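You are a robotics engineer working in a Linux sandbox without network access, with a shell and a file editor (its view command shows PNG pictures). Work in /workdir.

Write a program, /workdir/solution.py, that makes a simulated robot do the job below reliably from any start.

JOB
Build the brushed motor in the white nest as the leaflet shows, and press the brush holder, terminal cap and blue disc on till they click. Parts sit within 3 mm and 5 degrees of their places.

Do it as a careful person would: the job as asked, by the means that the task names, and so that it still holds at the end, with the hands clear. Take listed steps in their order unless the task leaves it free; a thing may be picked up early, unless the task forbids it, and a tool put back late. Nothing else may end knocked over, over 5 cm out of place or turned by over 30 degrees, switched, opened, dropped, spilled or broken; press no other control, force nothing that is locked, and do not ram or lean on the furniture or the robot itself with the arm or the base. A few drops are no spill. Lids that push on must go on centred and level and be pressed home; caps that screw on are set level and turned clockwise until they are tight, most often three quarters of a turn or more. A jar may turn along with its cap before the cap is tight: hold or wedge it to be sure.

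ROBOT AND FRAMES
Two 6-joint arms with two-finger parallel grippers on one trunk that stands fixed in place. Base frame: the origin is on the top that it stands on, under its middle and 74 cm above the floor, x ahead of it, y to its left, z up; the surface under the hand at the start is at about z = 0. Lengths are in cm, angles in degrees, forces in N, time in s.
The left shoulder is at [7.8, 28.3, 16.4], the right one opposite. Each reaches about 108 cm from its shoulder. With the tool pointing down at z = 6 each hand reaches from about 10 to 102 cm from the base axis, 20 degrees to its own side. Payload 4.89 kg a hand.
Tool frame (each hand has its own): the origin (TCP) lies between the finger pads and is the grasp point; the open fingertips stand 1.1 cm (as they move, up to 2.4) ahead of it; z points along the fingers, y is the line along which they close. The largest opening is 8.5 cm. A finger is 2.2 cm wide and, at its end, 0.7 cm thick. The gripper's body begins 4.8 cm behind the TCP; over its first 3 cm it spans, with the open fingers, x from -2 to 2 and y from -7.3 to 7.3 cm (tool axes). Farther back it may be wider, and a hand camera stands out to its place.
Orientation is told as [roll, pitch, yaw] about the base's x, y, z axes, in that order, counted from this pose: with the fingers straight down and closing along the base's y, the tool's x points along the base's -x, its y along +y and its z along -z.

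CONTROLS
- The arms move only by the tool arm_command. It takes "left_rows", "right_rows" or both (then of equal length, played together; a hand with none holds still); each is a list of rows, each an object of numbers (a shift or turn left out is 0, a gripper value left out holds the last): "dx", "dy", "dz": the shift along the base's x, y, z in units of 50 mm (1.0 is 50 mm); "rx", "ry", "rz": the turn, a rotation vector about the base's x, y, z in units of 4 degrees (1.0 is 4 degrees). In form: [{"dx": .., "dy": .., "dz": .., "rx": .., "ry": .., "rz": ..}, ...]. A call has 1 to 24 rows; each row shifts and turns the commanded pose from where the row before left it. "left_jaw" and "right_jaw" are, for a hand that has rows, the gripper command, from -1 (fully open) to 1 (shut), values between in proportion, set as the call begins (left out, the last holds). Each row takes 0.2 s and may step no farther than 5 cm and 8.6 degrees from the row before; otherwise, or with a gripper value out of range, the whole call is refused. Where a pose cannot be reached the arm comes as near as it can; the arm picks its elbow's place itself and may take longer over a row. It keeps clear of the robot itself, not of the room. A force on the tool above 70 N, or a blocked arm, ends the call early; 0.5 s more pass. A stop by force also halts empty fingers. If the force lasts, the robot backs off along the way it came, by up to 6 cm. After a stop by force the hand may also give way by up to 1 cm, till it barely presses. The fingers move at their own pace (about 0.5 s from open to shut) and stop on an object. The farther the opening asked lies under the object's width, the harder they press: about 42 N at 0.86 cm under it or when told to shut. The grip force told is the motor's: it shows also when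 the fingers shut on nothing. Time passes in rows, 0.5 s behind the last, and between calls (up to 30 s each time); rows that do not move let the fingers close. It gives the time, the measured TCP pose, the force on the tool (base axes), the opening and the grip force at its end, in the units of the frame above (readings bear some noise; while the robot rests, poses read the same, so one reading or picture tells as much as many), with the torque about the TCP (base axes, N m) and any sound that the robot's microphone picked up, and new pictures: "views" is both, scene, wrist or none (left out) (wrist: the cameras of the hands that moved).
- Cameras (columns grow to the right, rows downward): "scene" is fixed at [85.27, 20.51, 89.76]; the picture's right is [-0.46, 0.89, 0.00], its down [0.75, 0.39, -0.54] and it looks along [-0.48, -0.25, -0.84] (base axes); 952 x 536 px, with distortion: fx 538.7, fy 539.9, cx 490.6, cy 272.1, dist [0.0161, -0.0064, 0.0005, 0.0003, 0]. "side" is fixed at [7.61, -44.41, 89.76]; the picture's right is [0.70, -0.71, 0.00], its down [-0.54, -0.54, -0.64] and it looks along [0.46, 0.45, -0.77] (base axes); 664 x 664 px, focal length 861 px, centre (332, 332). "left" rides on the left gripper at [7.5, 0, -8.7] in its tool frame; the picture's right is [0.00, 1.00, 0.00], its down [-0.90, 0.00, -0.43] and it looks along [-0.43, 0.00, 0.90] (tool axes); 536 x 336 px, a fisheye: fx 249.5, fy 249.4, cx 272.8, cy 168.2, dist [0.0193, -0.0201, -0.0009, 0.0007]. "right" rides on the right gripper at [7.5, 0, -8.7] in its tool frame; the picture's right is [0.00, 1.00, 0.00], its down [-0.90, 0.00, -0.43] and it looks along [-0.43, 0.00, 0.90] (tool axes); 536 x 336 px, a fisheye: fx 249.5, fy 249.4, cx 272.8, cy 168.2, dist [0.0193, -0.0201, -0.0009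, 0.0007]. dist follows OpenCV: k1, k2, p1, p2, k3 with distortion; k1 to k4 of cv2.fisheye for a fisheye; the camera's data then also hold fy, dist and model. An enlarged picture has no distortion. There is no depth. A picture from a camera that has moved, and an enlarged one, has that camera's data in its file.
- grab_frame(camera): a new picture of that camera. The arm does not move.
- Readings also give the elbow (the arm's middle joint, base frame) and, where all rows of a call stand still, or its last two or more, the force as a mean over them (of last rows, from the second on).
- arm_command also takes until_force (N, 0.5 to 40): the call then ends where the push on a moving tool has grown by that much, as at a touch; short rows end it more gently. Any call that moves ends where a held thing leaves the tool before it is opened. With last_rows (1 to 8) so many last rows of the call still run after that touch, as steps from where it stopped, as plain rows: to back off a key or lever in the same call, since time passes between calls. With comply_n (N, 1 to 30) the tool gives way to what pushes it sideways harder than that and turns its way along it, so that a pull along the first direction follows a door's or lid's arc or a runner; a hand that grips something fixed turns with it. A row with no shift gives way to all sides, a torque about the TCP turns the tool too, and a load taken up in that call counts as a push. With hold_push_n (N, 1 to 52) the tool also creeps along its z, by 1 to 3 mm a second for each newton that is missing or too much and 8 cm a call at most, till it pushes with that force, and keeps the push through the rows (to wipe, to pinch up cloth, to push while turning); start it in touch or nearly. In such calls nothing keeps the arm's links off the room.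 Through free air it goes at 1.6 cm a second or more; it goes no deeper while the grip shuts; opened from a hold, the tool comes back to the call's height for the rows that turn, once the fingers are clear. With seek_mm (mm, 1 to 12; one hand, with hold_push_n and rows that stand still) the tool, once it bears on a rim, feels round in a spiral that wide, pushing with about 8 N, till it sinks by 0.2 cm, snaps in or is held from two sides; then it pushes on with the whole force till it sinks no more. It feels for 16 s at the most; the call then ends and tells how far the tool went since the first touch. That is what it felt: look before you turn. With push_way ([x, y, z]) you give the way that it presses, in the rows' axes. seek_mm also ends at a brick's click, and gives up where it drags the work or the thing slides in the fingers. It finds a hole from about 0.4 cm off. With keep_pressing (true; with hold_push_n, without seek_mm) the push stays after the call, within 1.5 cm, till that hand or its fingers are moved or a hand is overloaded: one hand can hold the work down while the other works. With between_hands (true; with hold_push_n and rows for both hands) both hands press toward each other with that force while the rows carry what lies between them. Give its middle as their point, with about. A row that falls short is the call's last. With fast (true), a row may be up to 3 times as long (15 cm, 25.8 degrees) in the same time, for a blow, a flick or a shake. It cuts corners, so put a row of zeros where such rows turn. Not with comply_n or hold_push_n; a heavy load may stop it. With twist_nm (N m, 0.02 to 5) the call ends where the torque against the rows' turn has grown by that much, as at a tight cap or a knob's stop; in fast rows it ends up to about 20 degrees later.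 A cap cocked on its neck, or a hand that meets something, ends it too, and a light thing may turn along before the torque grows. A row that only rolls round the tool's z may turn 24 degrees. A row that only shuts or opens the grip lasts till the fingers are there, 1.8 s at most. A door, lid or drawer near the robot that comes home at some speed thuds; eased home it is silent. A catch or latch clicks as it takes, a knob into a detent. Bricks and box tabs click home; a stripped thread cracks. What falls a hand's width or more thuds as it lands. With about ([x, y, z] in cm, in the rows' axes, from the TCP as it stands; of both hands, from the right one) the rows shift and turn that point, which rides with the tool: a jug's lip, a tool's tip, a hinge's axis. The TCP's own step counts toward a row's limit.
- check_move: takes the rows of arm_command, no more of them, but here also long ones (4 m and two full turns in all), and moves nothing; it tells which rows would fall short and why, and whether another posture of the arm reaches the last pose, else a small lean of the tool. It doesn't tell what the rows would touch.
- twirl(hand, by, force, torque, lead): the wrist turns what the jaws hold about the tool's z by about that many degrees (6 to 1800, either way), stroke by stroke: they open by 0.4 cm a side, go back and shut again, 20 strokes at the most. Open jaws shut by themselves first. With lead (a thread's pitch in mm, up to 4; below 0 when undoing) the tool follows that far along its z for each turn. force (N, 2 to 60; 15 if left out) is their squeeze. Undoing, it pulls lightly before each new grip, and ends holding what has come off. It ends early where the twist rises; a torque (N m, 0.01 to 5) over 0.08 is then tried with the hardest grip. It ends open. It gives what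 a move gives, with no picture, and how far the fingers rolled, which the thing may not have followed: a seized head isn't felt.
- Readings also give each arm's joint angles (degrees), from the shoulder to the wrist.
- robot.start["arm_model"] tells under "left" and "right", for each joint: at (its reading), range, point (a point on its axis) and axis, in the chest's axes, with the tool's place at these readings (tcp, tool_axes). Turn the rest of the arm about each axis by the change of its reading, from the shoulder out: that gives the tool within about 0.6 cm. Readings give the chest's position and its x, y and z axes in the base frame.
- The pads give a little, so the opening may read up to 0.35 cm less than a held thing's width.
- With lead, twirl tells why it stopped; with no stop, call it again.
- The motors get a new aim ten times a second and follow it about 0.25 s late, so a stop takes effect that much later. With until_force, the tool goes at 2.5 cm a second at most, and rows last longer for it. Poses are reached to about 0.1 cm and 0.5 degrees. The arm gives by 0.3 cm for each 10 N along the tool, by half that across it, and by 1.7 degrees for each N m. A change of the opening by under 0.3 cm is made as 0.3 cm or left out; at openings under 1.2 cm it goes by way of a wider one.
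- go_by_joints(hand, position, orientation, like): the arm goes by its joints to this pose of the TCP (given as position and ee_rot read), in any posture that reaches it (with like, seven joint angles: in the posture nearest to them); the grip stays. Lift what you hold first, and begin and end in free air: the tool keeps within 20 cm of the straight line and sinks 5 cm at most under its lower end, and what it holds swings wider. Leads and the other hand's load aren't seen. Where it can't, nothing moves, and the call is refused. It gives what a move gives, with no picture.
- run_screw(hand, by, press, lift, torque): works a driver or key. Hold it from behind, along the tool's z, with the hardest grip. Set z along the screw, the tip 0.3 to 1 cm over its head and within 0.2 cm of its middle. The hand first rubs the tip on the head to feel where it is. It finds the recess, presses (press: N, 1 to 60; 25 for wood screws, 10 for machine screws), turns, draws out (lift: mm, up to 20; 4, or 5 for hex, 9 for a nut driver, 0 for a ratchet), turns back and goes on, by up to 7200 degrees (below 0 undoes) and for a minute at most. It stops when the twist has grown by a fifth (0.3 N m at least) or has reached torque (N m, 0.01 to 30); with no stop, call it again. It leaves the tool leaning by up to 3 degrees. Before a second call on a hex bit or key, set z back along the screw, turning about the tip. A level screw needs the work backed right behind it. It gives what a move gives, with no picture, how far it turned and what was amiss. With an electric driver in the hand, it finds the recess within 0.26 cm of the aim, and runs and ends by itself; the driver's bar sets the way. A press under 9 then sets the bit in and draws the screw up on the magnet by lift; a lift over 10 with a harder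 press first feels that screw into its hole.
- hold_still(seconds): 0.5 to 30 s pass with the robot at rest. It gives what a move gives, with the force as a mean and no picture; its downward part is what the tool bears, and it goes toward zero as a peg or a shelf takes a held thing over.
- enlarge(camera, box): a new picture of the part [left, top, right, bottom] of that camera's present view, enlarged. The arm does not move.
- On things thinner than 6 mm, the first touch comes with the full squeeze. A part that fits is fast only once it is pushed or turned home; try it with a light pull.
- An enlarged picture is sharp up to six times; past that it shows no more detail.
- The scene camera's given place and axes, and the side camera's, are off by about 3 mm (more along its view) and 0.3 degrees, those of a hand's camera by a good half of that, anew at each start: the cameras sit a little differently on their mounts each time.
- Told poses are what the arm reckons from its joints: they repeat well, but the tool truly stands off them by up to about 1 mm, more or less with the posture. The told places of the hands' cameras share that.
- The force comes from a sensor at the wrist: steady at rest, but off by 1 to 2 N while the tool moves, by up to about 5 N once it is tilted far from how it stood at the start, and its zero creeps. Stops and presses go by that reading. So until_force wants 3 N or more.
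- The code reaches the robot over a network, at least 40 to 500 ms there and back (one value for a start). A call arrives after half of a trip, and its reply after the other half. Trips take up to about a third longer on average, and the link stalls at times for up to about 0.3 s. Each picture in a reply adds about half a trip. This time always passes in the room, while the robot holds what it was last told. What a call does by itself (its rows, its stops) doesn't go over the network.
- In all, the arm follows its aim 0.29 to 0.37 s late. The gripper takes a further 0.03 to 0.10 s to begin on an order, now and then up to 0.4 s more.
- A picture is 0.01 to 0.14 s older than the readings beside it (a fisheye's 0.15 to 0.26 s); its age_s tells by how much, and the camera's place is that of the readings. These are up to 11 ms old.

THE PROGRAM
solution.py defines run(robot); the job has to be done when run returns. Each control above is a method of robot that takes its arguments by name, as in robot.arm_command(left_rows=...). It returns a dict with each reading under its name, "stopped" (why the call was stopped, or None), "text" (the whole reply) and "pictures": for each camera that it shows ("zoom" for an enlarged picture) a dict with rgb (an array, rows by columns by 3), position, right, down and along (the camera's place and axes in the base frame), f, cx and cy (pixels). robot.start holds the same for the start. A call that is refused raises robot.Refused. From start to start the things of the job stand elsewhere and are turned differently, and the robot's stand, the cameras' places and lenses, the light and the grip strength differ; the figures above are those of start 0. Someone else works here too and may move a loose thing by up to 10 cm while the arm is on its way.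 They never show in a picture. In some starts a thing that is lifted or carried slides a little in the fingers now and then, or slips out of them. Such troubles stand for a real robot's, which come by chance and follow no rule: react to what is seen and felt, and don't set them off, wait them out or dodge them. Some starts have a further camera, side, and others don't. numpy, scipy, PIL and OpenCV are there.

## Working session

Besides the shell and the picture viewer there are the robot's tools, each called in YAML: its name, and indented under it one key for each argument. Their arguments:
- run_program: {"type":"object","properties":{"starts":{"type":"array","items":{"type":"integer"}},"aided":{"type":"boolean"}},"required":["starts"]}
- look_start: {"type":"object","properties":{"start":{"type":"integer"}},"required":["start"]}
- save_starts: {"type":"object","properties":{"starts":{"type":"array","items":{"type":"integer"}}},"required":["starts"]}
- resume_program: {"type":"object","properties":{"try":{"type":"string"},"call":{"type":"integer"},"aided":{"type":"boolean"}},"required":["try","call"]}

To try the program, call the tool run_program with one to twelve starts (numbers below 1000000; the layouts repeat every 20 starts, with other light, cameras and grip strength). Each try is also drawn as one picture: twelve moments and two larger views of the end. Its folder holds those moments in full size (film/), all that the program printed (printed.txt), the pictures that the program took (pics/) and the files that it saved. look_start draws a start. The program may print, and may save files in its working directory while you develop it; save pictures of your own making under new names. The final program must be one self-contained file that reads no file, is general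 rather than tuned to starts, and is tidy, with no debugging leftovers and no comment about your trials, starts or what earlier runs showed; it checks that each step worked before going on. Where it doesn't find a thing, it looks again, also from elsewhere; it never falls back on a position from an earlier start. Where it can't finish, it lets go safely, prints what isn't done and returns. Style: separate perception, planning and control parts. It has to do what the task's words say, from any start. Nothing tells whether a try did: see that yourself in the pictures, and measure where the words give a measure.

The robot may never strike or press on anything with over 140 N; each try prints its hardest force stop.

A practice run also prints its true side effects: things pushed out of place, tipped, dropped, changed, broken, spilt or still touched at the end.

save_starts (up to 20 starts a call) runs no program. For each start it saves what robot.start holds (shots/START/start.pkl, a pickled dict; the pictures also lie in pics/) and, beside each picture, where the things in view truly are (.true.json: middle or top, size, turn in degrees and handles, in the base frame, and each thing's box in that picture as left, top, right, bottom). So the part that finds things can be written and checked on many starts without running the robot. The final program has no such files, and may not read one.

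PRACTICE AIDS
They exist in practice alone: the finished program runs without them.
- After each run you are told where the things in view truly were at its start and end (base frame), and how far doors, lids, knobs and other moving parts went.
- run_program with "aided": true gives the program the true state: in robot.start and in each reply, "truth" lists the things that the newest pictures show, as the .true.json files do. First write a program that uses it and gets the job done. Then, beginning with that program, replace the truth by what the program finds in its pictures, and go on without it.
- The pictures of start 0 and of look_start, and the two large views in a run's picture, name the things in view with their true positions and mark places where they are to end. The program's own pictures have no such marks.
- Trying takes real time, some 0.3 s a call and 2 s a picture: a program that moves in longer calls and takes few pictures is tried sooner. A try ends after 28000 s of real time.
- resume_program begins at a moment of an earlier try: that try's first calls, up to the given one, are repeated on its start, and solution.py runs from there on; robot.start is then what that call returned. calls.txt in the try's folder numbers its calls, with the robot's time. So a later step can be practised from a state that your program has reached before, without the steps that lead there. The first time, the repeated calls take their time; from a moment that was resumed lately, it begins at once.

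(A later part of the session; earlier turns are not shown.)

View /tmp/sc0.png

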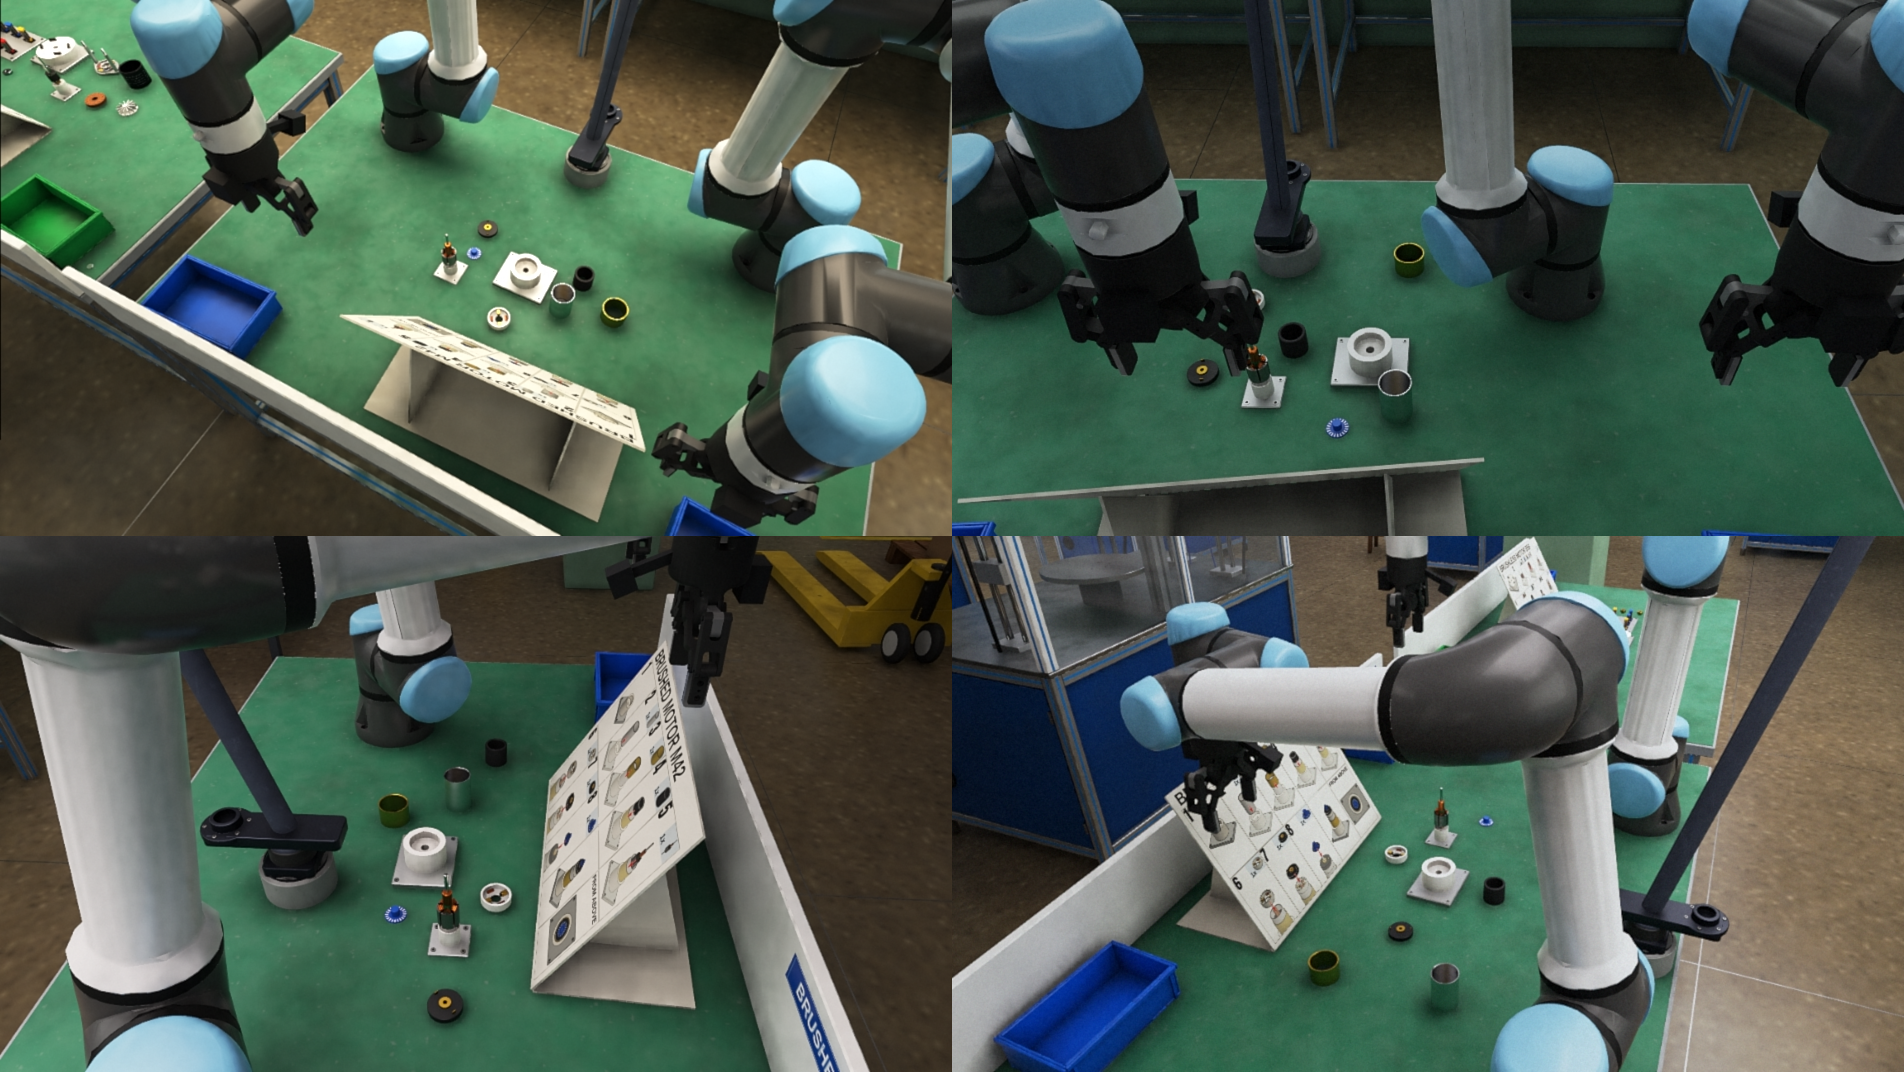

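View /tmp/sc4.png

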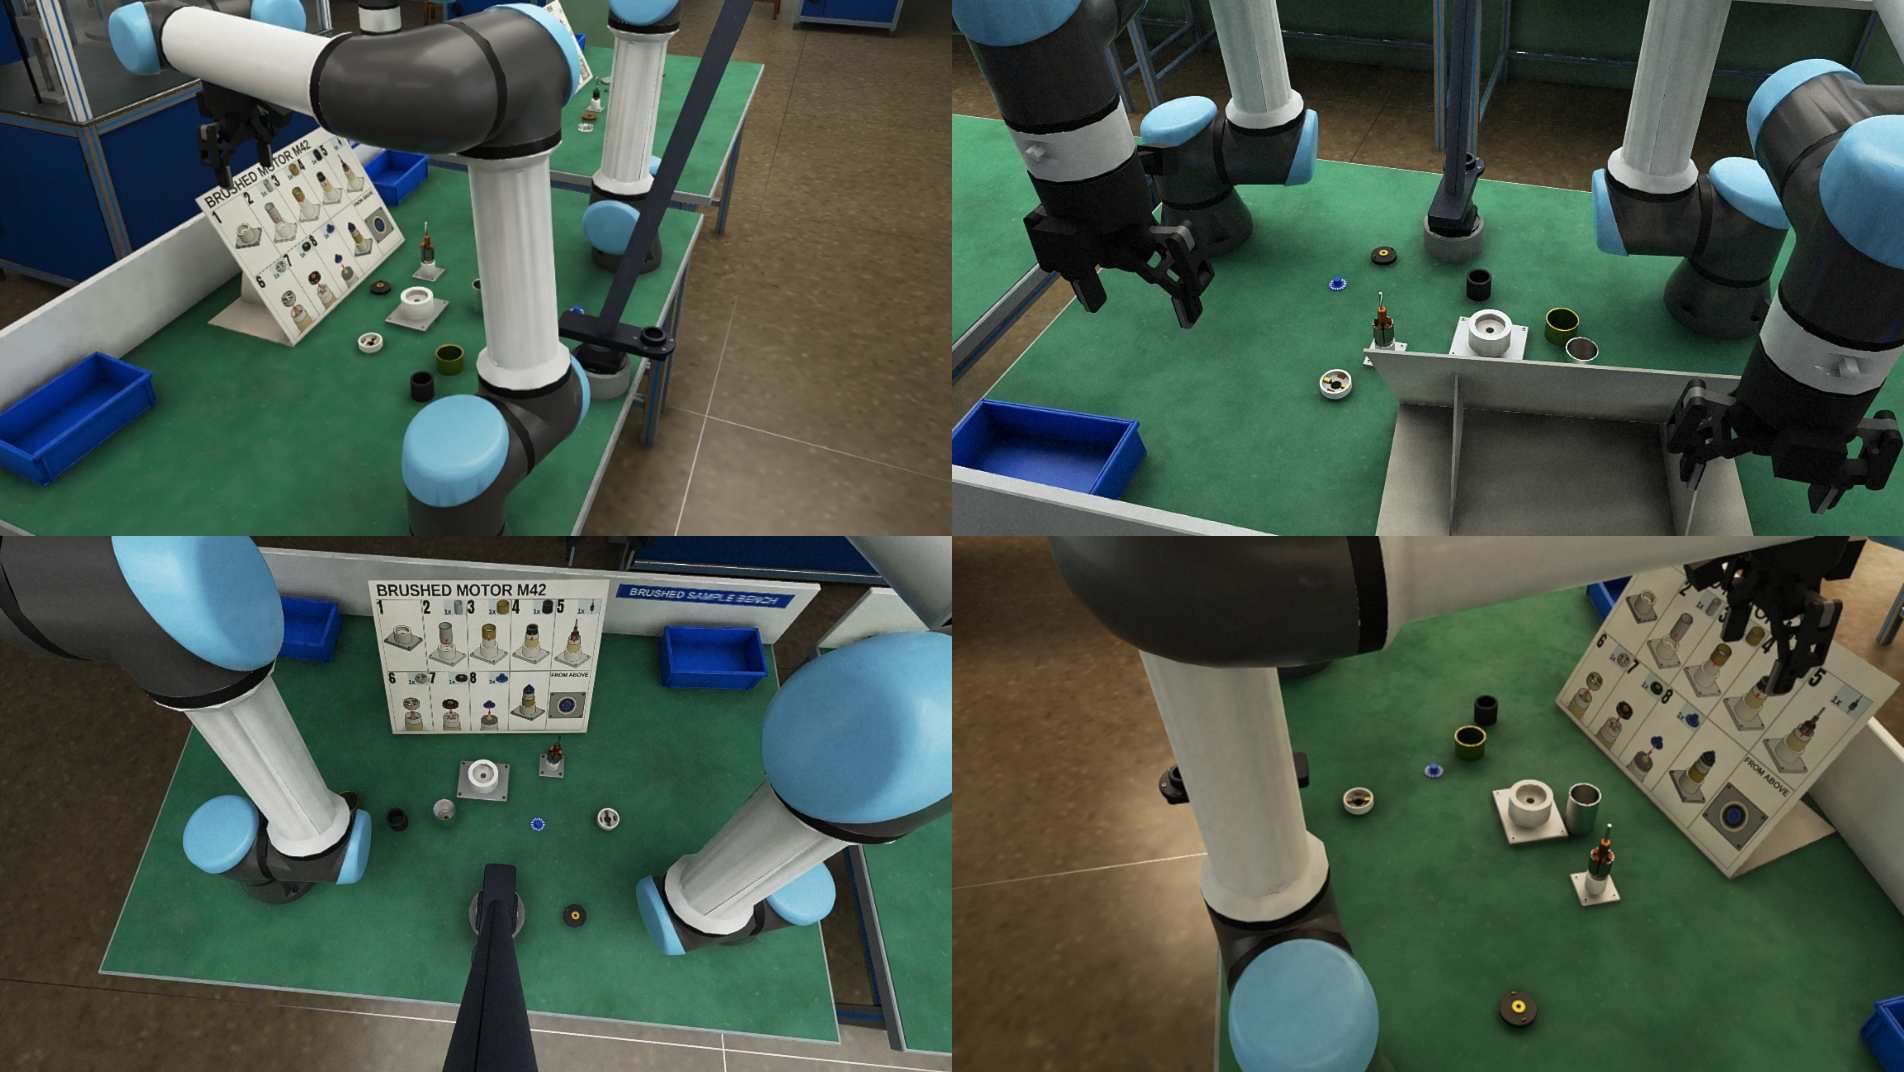

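View /tmp/sc12.png

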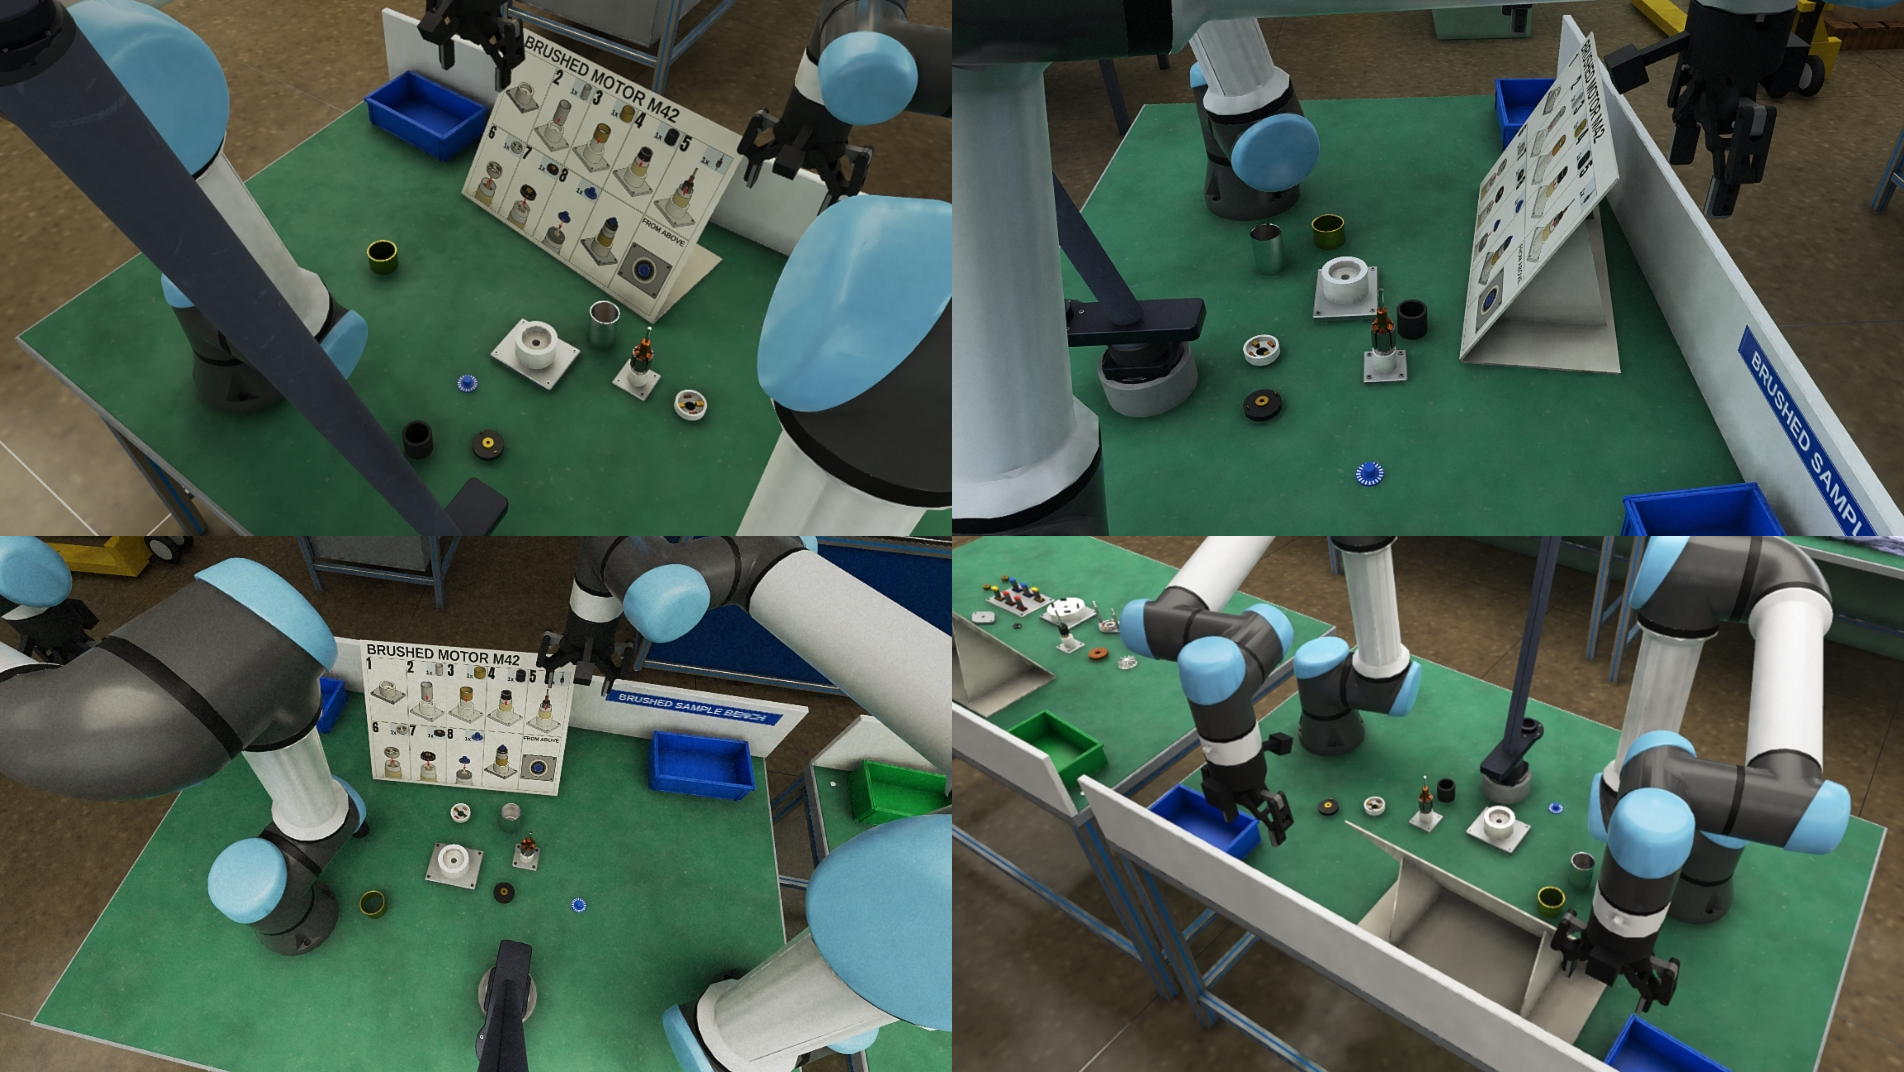

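```bash
cd /workdir; cat > solution.py <<'E'
import numpy as np, cv2
def proj(c,p):
    d=np.array(p)-c['position']
    z=d@c['along']
    return np.array([c['cx']+c['f']*(d@c['right'])/z, c['cy']+c['f']*(d@c['down'])/z])
def run(robot):
    print({k:v for k,v in robot.start.items() if k in('truth',)})
    boxes=[[470,70,620,200],[600,110,750,240],[460,130,600,270],[560,190,700,320],[520,60,640,160]]
    for i,b in enumerate(boxes):
        r=robot.enlarge(camera='scene',box=b)
        p=r['pictures']['zoom']
        print(r['text'], {k:(v if k!='rgb' else v.shape) for k,v in p.items()})
    for b in [[490,310,585,395],[570,290,670,400],[660,375,720,435],[455,415,520,475],[440,360,495,410],[390,410,445,470],[355,230,410,285]]:
        r=robot.enlarge(camera='scene',box=b)
        p=r['pictures']['zoom']
        print(r['text'], {k:(v if k!='rgb' else v.shape) for k,v in p.items()})
E
```

```text
(no output)
```

run_program:
  starts: [12]
  aided: true

```text
start 12: the program ran to its end; ended at 1 s after 12 calls; force stops 0; side effects: none; picture: runs/002_start12/film.png
truly, at the start (base frame, cm): large motor can middle [40.6, 4.0, 3.0], turned 106.0 degrees; flux sleeve middle [32.8, 40.2, 1.6], turned 171.0 degrees; ferrite magnet ring middle [10.6, 14.2, 1.8], turned -136.0 degrees; large wound rotor middle [37.0, -4.0, 6.3], turned -90.0 degrees; brush holder middle [37.2, -12.1, 0.8], turned -48.0 degrees; terminal cap middle [15.9, 6.8, 0.8], turned 68.0 degrees; speed sensor disc middle [22.3, 15.0, 0.7], turned -6.0 degrees; leaflet middle [60.0, 18.1, 13.3], turned -99.0 degrees; parts bin middle [65.5, -38.0, 3.0], turned -87.0 degrees; parts bin middle [65.5, 58.0, 3.0], turned -93.0 degrees
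truly, at the end (base frame, cm): large motor can middle [40.6, 4.0, 3.0], turned 106.0 degrees; flux sleeve middle [32.8, 40.2, 1.6], turned 171.0 degrees; ferrite magnet ring middle [10.6, 14.2, 1.8], turned -136.0 degrees; large wound rotor middle [37.0, -4.0, 6.3], turned -90.0 degrees; brush holder middle [37.2, -12.1, 0.8], turned -48.0 degrees; terminal cap middle [15.9, 6.8, 0.8], turned 68.0 degrees; speed sensor disc middle [22.3, 15.0, 0.7], turned -6.0 degrees; leaflet middle [60.0, 18.1, 13.3], turned -99.0 degrees; parts bin middle [65.5, -38.0, 3.0], turned -87.0 degrees; parts bin middle [65.5, 58.0, 3.0], turned -93.0 degrees
x': -100.2, 'cy': 338.8, 'age_s': 0.104, 'rgb': (537, 952, 3)}
5.38 times; it has an f, cx and cy of its own {'position': array([-23.11, -22.05,  87.  ]), 'right': array([ 0.5879, -0.8089,  0.    ]), 'down': array([-0.5984, -0.4349, -0.6729]), 'along': array([ 0.5443,  0.3956, -0.7397]), 'f': 3937.1, 'cx': -4.7, 'cy': 1138.1, 'age_s': 0.061, 'rgb': (537, 952, 3)}
6.34 times; it has an f, cx and cy of its own {'position': array([-23.11, -22.05,  87.  ]), 'right': array([ 0.5879, -0.8089,  0.    ]), 'down': array([-0.5984, -0.4349, -0.6729]), 'along': array([ 0.5443,  0.3956, -0.7397]), 'f': 4634.2, 'cx': 178.8, 'cy': -239.7, 'age_s': 0.084, 'rgb': (537, 952, 3)}
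4.89 times; it has an f, cx and cy of its own {'position': array([-23.11, -22.05,  87.  ]), 'right': array([ 0.5879, -0.8089,  0.    ]), 'down': array([-0.5984, -0.4349, -0.6729]), 'along': array([ 0.5443,  0.3956, -0.7397]), 'f': 3579.3, 'cx': -156.4, 'cy': -87.2, 'age_s': 0.117, 'rgb': (537, 952, 3)}
8.98 times; it has an f, cx and cy of its own {'position': array([-23.11, -22.05,  87.  ]), 'right': array([ 0.5879, -0.8089,  0.    ]), 'down': array([-0.5984, -0.4349, -0.6729]), 'along': array([ 0.5443,  0.3956, -0.7397]), 'f': 6571.0, 'cx': -1311.1, 'cy': -920.2, 'age_s': 0.083, 'rgb': (537, 952, 3)}
9.00 times; it has an f, cx and cy of its own {'position': array([-23.11, -22.05,  87.  ]), 'right': array([ 0.5879, -0.8089,  0.    ]), 'down': array([-0.5984, -0.4349, -0.6729]), 'along': array([ 0.5443,  0.3956, -0.7397]), 'f': 6580.1, 'cx': 504.1, 'cy': -1281.8, 'age_s': 0.107, 'rgb': (537, 952, 3)}
10.78 times; it has an f, cx and cy of its own {'position': array([-23.11, -22.05,  87.  ]), 'right': array([ 0.5879, -0.8089,  0.    ]), 'down': array([-0.5984, -0.4349, -0.6729]), 'along': array([ 0.5443,  0.3956, -0.7397]), 'f': 7887.4, 'cx': 725.2, 'cy': -945.6, 'age_s': 0.093, 'rgb': (537, 952, 3)}
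9.00 times; it has an f, cx and cy of its own {'position': array([-23.11, -22.05,  87.  ]), 'right': array([ 0.5879, -0.8089,  0.    ]), 'down': array([-0.5984, -0.4349, -0.6729]), 'along': array([ 0.5443,  0.3956, -0.7397]), 'f': 6580.1, 'cx': 1133.0, 'cy': -1236.6, 'age_s': 0.116, 'rgb': (537, 952, 3)}
9.78 times; it has an f, cx and cy of its own {'position': array([-23.11, -22.05,  87.  ]), 'right': array([ 0.5879, -0.8089,  0.    ]), 'down': array([-0.5984, -0.4349, -0.6729]), 'along': array([ 0.5443,  0.3956, -0.7397]), 'f': 7153.1, 'cx': 1532.8, 'cy': 410.9, 'age_s': 0.083, 'rgb': (537, 952, 3)}
```

```bash
cd /workdir; ls -R runs/002_start12 | head -60; head -c 1500 runs/002_start12/printed.txt; cat runs/002_start12/calls.txt
```

```text
runs/002_start12:
calls.txt
film
film.png
pics
printed.txt
solution.py

runs/002_start12/film:
00_0s.png
01_0s.png
02_0s.png
03_0s.png
04_0s.png
05_0s.png
06_1s.png
07_1s.png
08_1s.png
09_1s.png
10_1s.png
11_1s.png

runs/002_start12/pics:
000_left.json
000_left.png
000_right.json
000_right.png
000_scene.json
000_scene.png
000_side.json
000_side.png
001_zoom.json
001_zoom.png
002_zoom.json
002_zoom.png
003_zoom.json
003_zoom.png
004_zoom.json
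004_zoom.png
005_zoom.json
005_zoom.png
006_zoom.json
006_zoom.png
007_zoom.json
007_zoom.png
008_zoom.json
008_zoom.png
009_zoom.json
009_zoom.png
010_zoom.json
010_zoom.png
011_zoom.json
011_zoom.png
012_zoom.json
012_zoom.png
{'truth': [{'name': 'large motor can', 'centre': [40.6, 4.0, 3.0], 'size': [4.2, 4.2, 6.0], 'yaw': 106.0, 'tilt': 0, 'foot_top_z': [0.0, 6.0]}, {'name': 'flux sleeve', 'centre': [32.8, 40.2, 1.6], 'size': [4.7, 4.7, 3.2], 'yaw': 171.0, 'tilt': 0, 'foot_top_z': [0.0, 3.2]}, {'name': 'ferrite magnet ring', 'centre': [10.6, 14.2, 1.8], 'size': [3.8, 3.8, 3.6], 'yaw': -136.0, 'tilt': 0, 'foot_top_z': [0.0, 3.6]}, {'name': 'large wound rotor', 'centre': [37.0, -4.0, 6.3], 'size': [2.8, 2.8, 11.4], 'yaw': -90.0, 'tilt': 0, 'foot_top_z': [0.6, 12.0]}, {'name': 'brush holder', 'centre': [37.2, -12.1, 0.8], 'size': [4.2, 4.2, 1.5], 'yaw': -48.0, 'tilt': 0, 'foot_top_z': [0.0, 1.5]}, {'name': 'terminal cap', 'centre': [15.9, 6.8, 0.8], 'size': [4.2, 4.2, 1.5], 'yaw': 68.0, 'tilt': 0, 'foot_top_z': [0.0, 1.5]}, {'name': 'speed sensor disc', 'centre': [22.3, 15.0, 0.7], 'size': [2.9, 2.9, 1.3], 'yaw': -6.0, 'tilt': 0, 'foot_top_z': [0.0, 1.3]}, {'name': 'leaflet', 'centre': [60.0, 18.1, 13.3], 'size': [42.0, 19.3, 26.5], 'yaw': -99.0, 'tilt': 0, 'foot_top_z': [0.0, 26.5]}, {'name': 'parts bin', 'centre': [65.5, -38.0, 3.0], 'size': [20.0, 12.0, 6.0], 'yaw': -87.0, 'tilt': 0, 'foot_top_z': [0.0, 6.0]}, {'name': 'parts bin', 'centre': [65.5, 58.0, 3.0], 'size': [20.0, 12.0, 6.0], 'yaw': -93.0, 'tilt': 0, 'foot_top_z': [0.0, 6.0]}]}
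4.14 times; it has an f, cx and cy of its own {'position': array([-23.11, -22.05,  87.  ]), 'right': array([ 0.5879, -0.8089,  0.    ]), 'down': array([-0.5984,1 0.1 s enlarge
2 0.2 s enlarge
3 0.3 s enlarge
4 0.4 s enlarge
5 0.5 s enlarge
6 0.6 s enlarge
7 0.7 s enlarge
8 0.8 s enlarge
9 0.8 s enlarge
10 1.0 s enlarge
11 1.1 s enlarge
12 1.1 s enlarge
```

```bash
cd /workdir; cat > mont.py <<'E'
import sys, cv2, numpy as np
def mont(files, out, cols=2, w=None):
    ims=[cv2.imread(f) if isinstance(f,str) else f for f in files]
    if w: ims=[cv2.resize(i,(w,int(i.shape[0]*w/i.shape[1])),interpolation=cv2.INTER_AREA if w<i.shape[1] else cv2.INTER_CUBIC) for i in ims]
    H=max(i.shape[0] for i in ims); W=max(i.shape[1] for i in ims)
    rows=(len(ims)+cols-1)//cols
    o=np.zeros((rows*H,cols*W,3),np.uint8)
    for k,i in enumerate(ims):
        o[(k//cols)*H:(k//cols)*H+i.shape[0],(k%cols)*W:(k%cols)*W+i.shape[1]]=i
    cv2.imwrite(out,o)
if __name__=='__main__':
    mont(sys.argv[4:],sys.argv[1],int(sys.argv[2]),int(sys.argv[3]) or None)
E
P=runs/002_start12/pics; python3 mont.py /tmp/m1.png 2 0 $P/00[1-4]_zoom.png;  python3 mont.py /tmp/m2.png 2 0 $P/00[6-9]_zoom.png; python3 mont.py /tmp/m3.png 2 0 $P/01[0-2]_zoom.png $P/005_zoom.png
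```

```text
(no output)
```

View /tmp/m1.png

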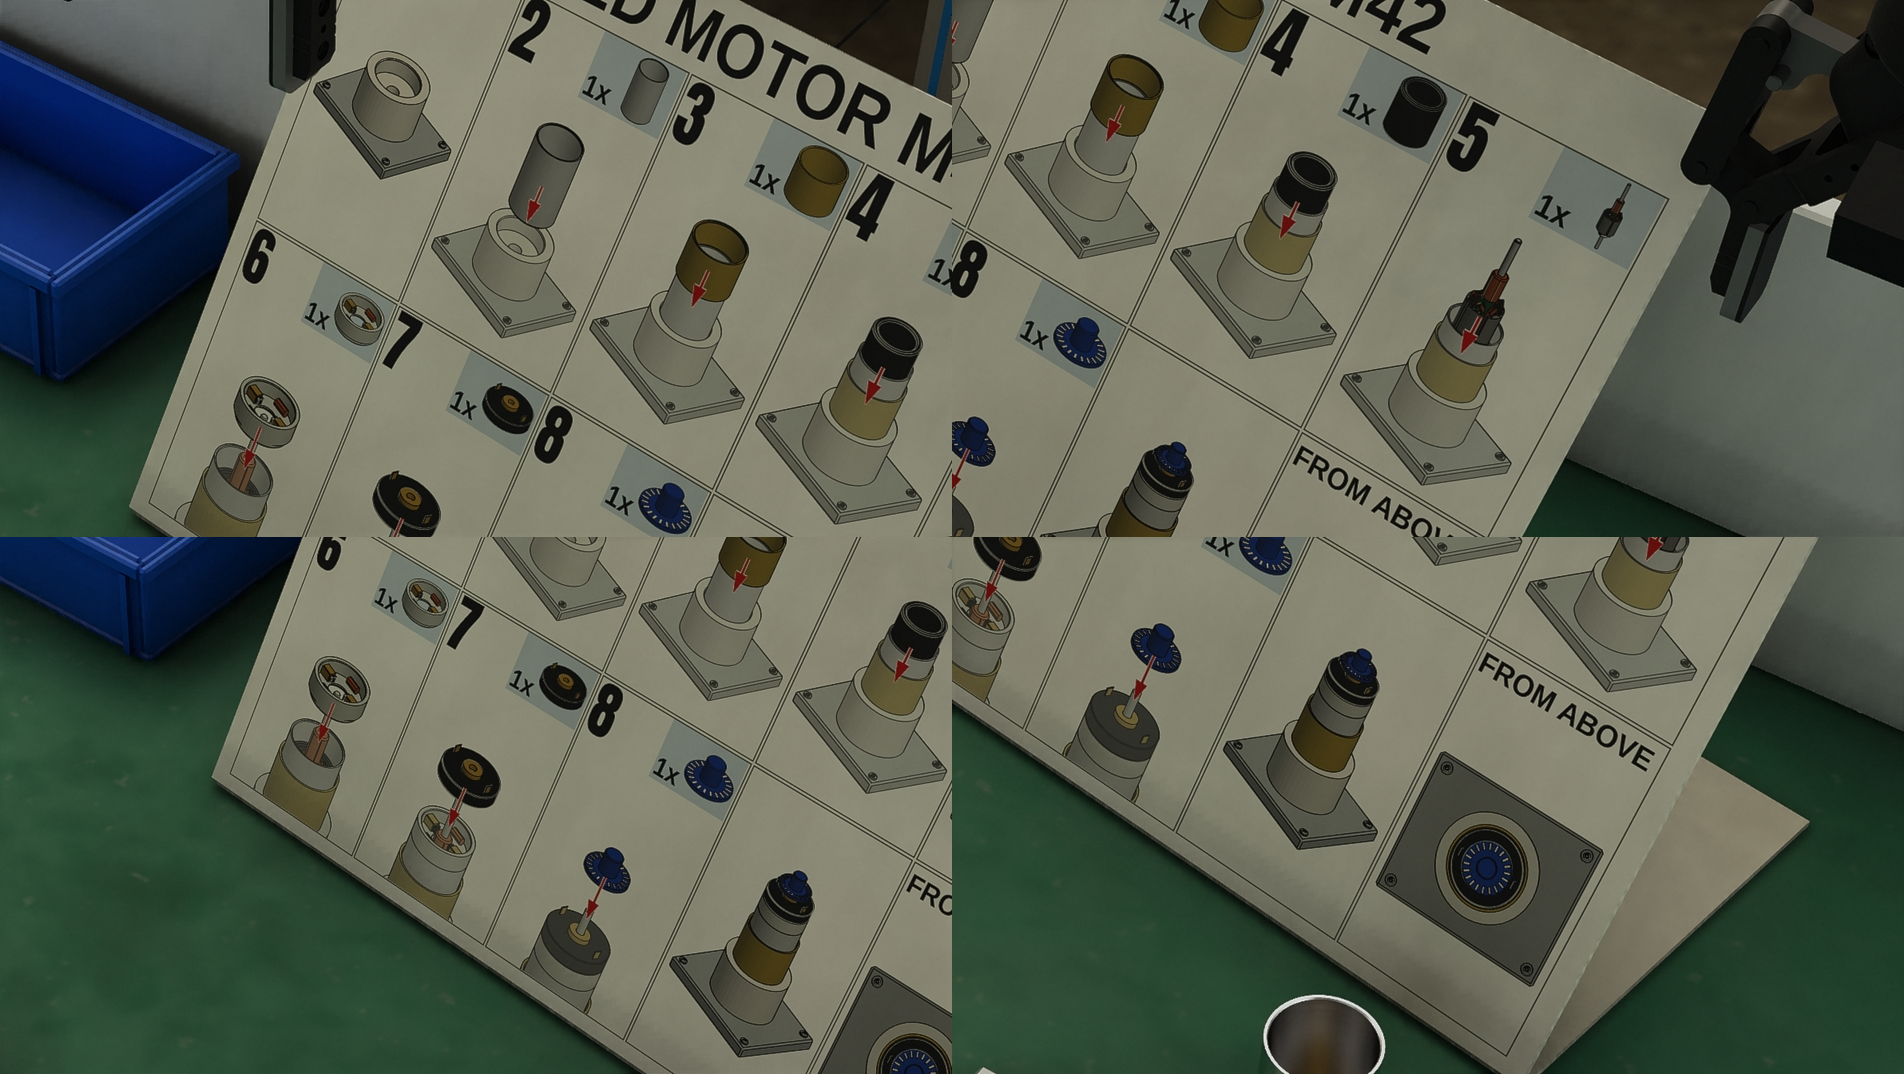

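View /tmp/m2.png

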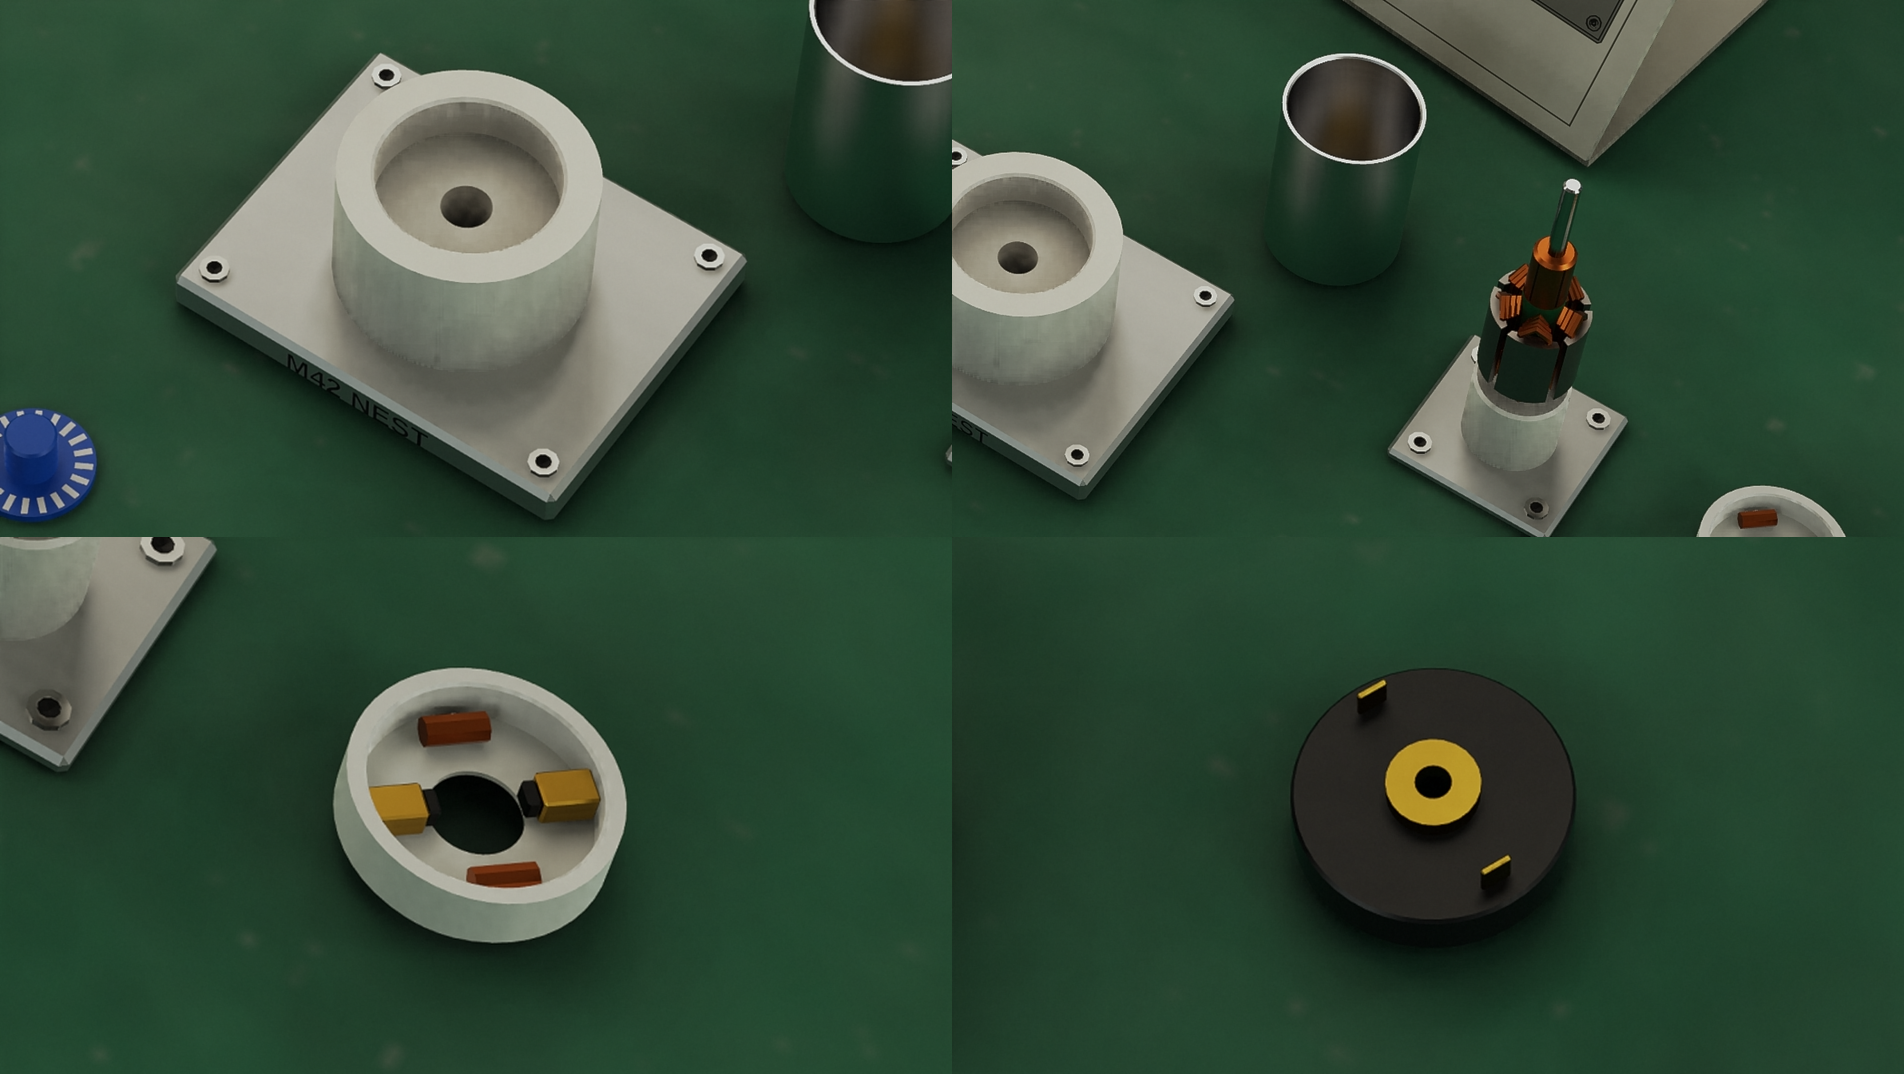

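View /tmp/m3.png

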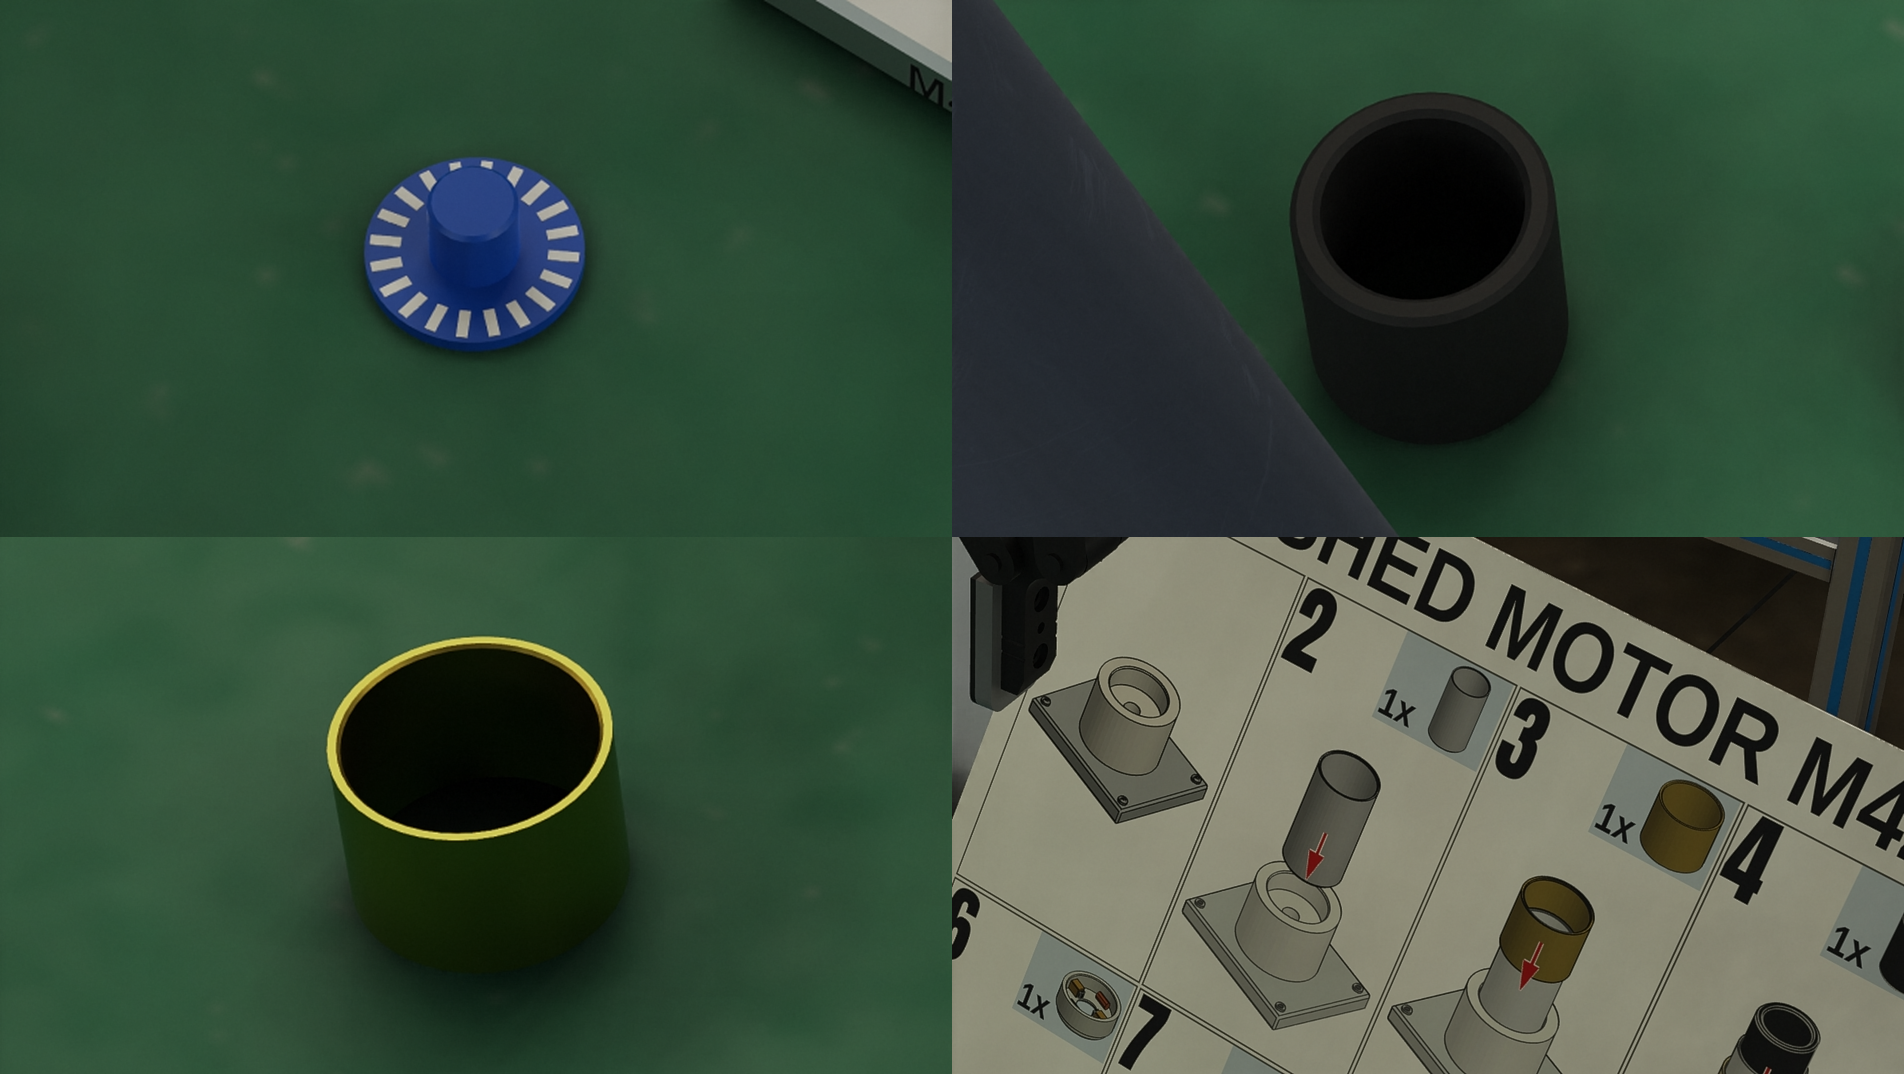

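```bash
cd /workdir
cat > lib0.py <<'E'
import numpy as np, cv2, pickle, math
from scipy.spatial.transform import Rotation as Rot
R0=np.diag([-1.,1,-1])
def rot_of(rpy): return Rot.from_euler('xyz',rpy,degrees=True).as_matrix()@R0
def down(yaw,pitch=0,roll=0): return rot_of([roll,pitch,yaw])
class A:
    def __init__(s,robot):
        s.r=robot; s.last=robot.start
    def pose(s,h): return np.array(s.last[h+'_position']), rot_of(s.last[h+'_ee_rot'])
    def rows(s,p0,R0_,p,R,step=4.0,turn=8.0):
        d=np.array(p)-p0; w=Rot.from_matrix(R@R0_.T).as_rotvec(degrees=True)
        n=max(1,math.ceil(np.linalg.norm(d)/step),math.ceil(np.linalg.norm(w)/turn))
        return [dict(dx=d[0]/5/n,dy=d[1]/5/n,dz=d[2]/5/n,rx=w[0]/4/n,ry=w[1]/4/n,rz=w[2]/4/n) for _ in range(n)]
    def cmd(s,h,rows,jaw=None,**k):
        a={h+'_rows':rows}
        if jaw is not None: a[h+'_jaw']=jaw
        s.last=s.r.arm_command(**a,**k); return s.last
    def go(s,h,p,R,step=4.0,**k):
        rows=s.rows(*s.pose(h),p,R,step)
        for i in range(0,len(rows),24):
            r=s.cmd(h,rows[i:i+24],**k)
            if r['stopped']: print('STOP',r['stopped']); break
        return r
    def st(s,h,tag=''):
        l=s.last; print(tag,l['time'],l[h+'_position'],l[h+'_ee_rot'],'F',l[h+'_contact_force'],'T',l[h+'_wrist_torque'],'o',l[h+'_opening'],l[h+'_grip_force'],l['stopped'])
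def truth(r,name): return [t for t in r['truth'] if name in t['name']][0]
E
cat lib0.py > solution.py; cat >> solution.py <<'E'
def run(robot):
    a=A(robot); h='right'
    a.go(h,[45,-20,36],down(0)); a.st(h)
    a.go(h,[32,1,36],down(0)); a.st(h); print(a.last['text'])
    a.go(h,[32,1,36],down(0)); a.st(h)
    r=robot.grab_frame(camera=h); print(r['text'],r.keys())
    for b in [[0,0,536,336],[134,84,402,252],[0,0,178,112],[400,100,536,200]]:
        r=robot.enlarge(camera=h,box=b); p=r['pictures']['zoom']; print(r['text'], {k:(v if k!='rgb' else v.shape) for k,v in p.items()})
    a.go(h,[38,0,14],down(0,-30)); a.st(h)
    r=robot.grab_frame(camera=h)
    for b in [[134,84,402,252],[134,0,402,168],[134,20,268,104],[134,100,268,184],[260,20,394,104],[260,100,394,184]]:
        r=robot.enlarge(camera=h,box=b)
    a.go(h,[32,-2,14],down(0)); a.st(h)
    r=robot.grab_frame(camera=h)
    r=robot.enlarge(camera=h,box=[134,84,402,252])
    for i in range(3):
        a.cmd(h,[dict(dx=0.01)]); a.st(h,'small')
    for i in range(3):
        a.cmd(h,[dict(dx=0.0)]); a.st(h,'zero')
    for j in [-1,-.5,0,.3,.6,.8,.9,1]:
        a.cmd(h,[{}],jaw=j); a.st(h,j)
    r=robot.grab_frame(camera=h)
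    print(robot.check_move(right_rows=[dict(dx=-4,dy=6)])['text'])
    print(robot.check_move(right_rows=[dict(dx=-6,dy=0)]))
E
```

```text
(no output)
```

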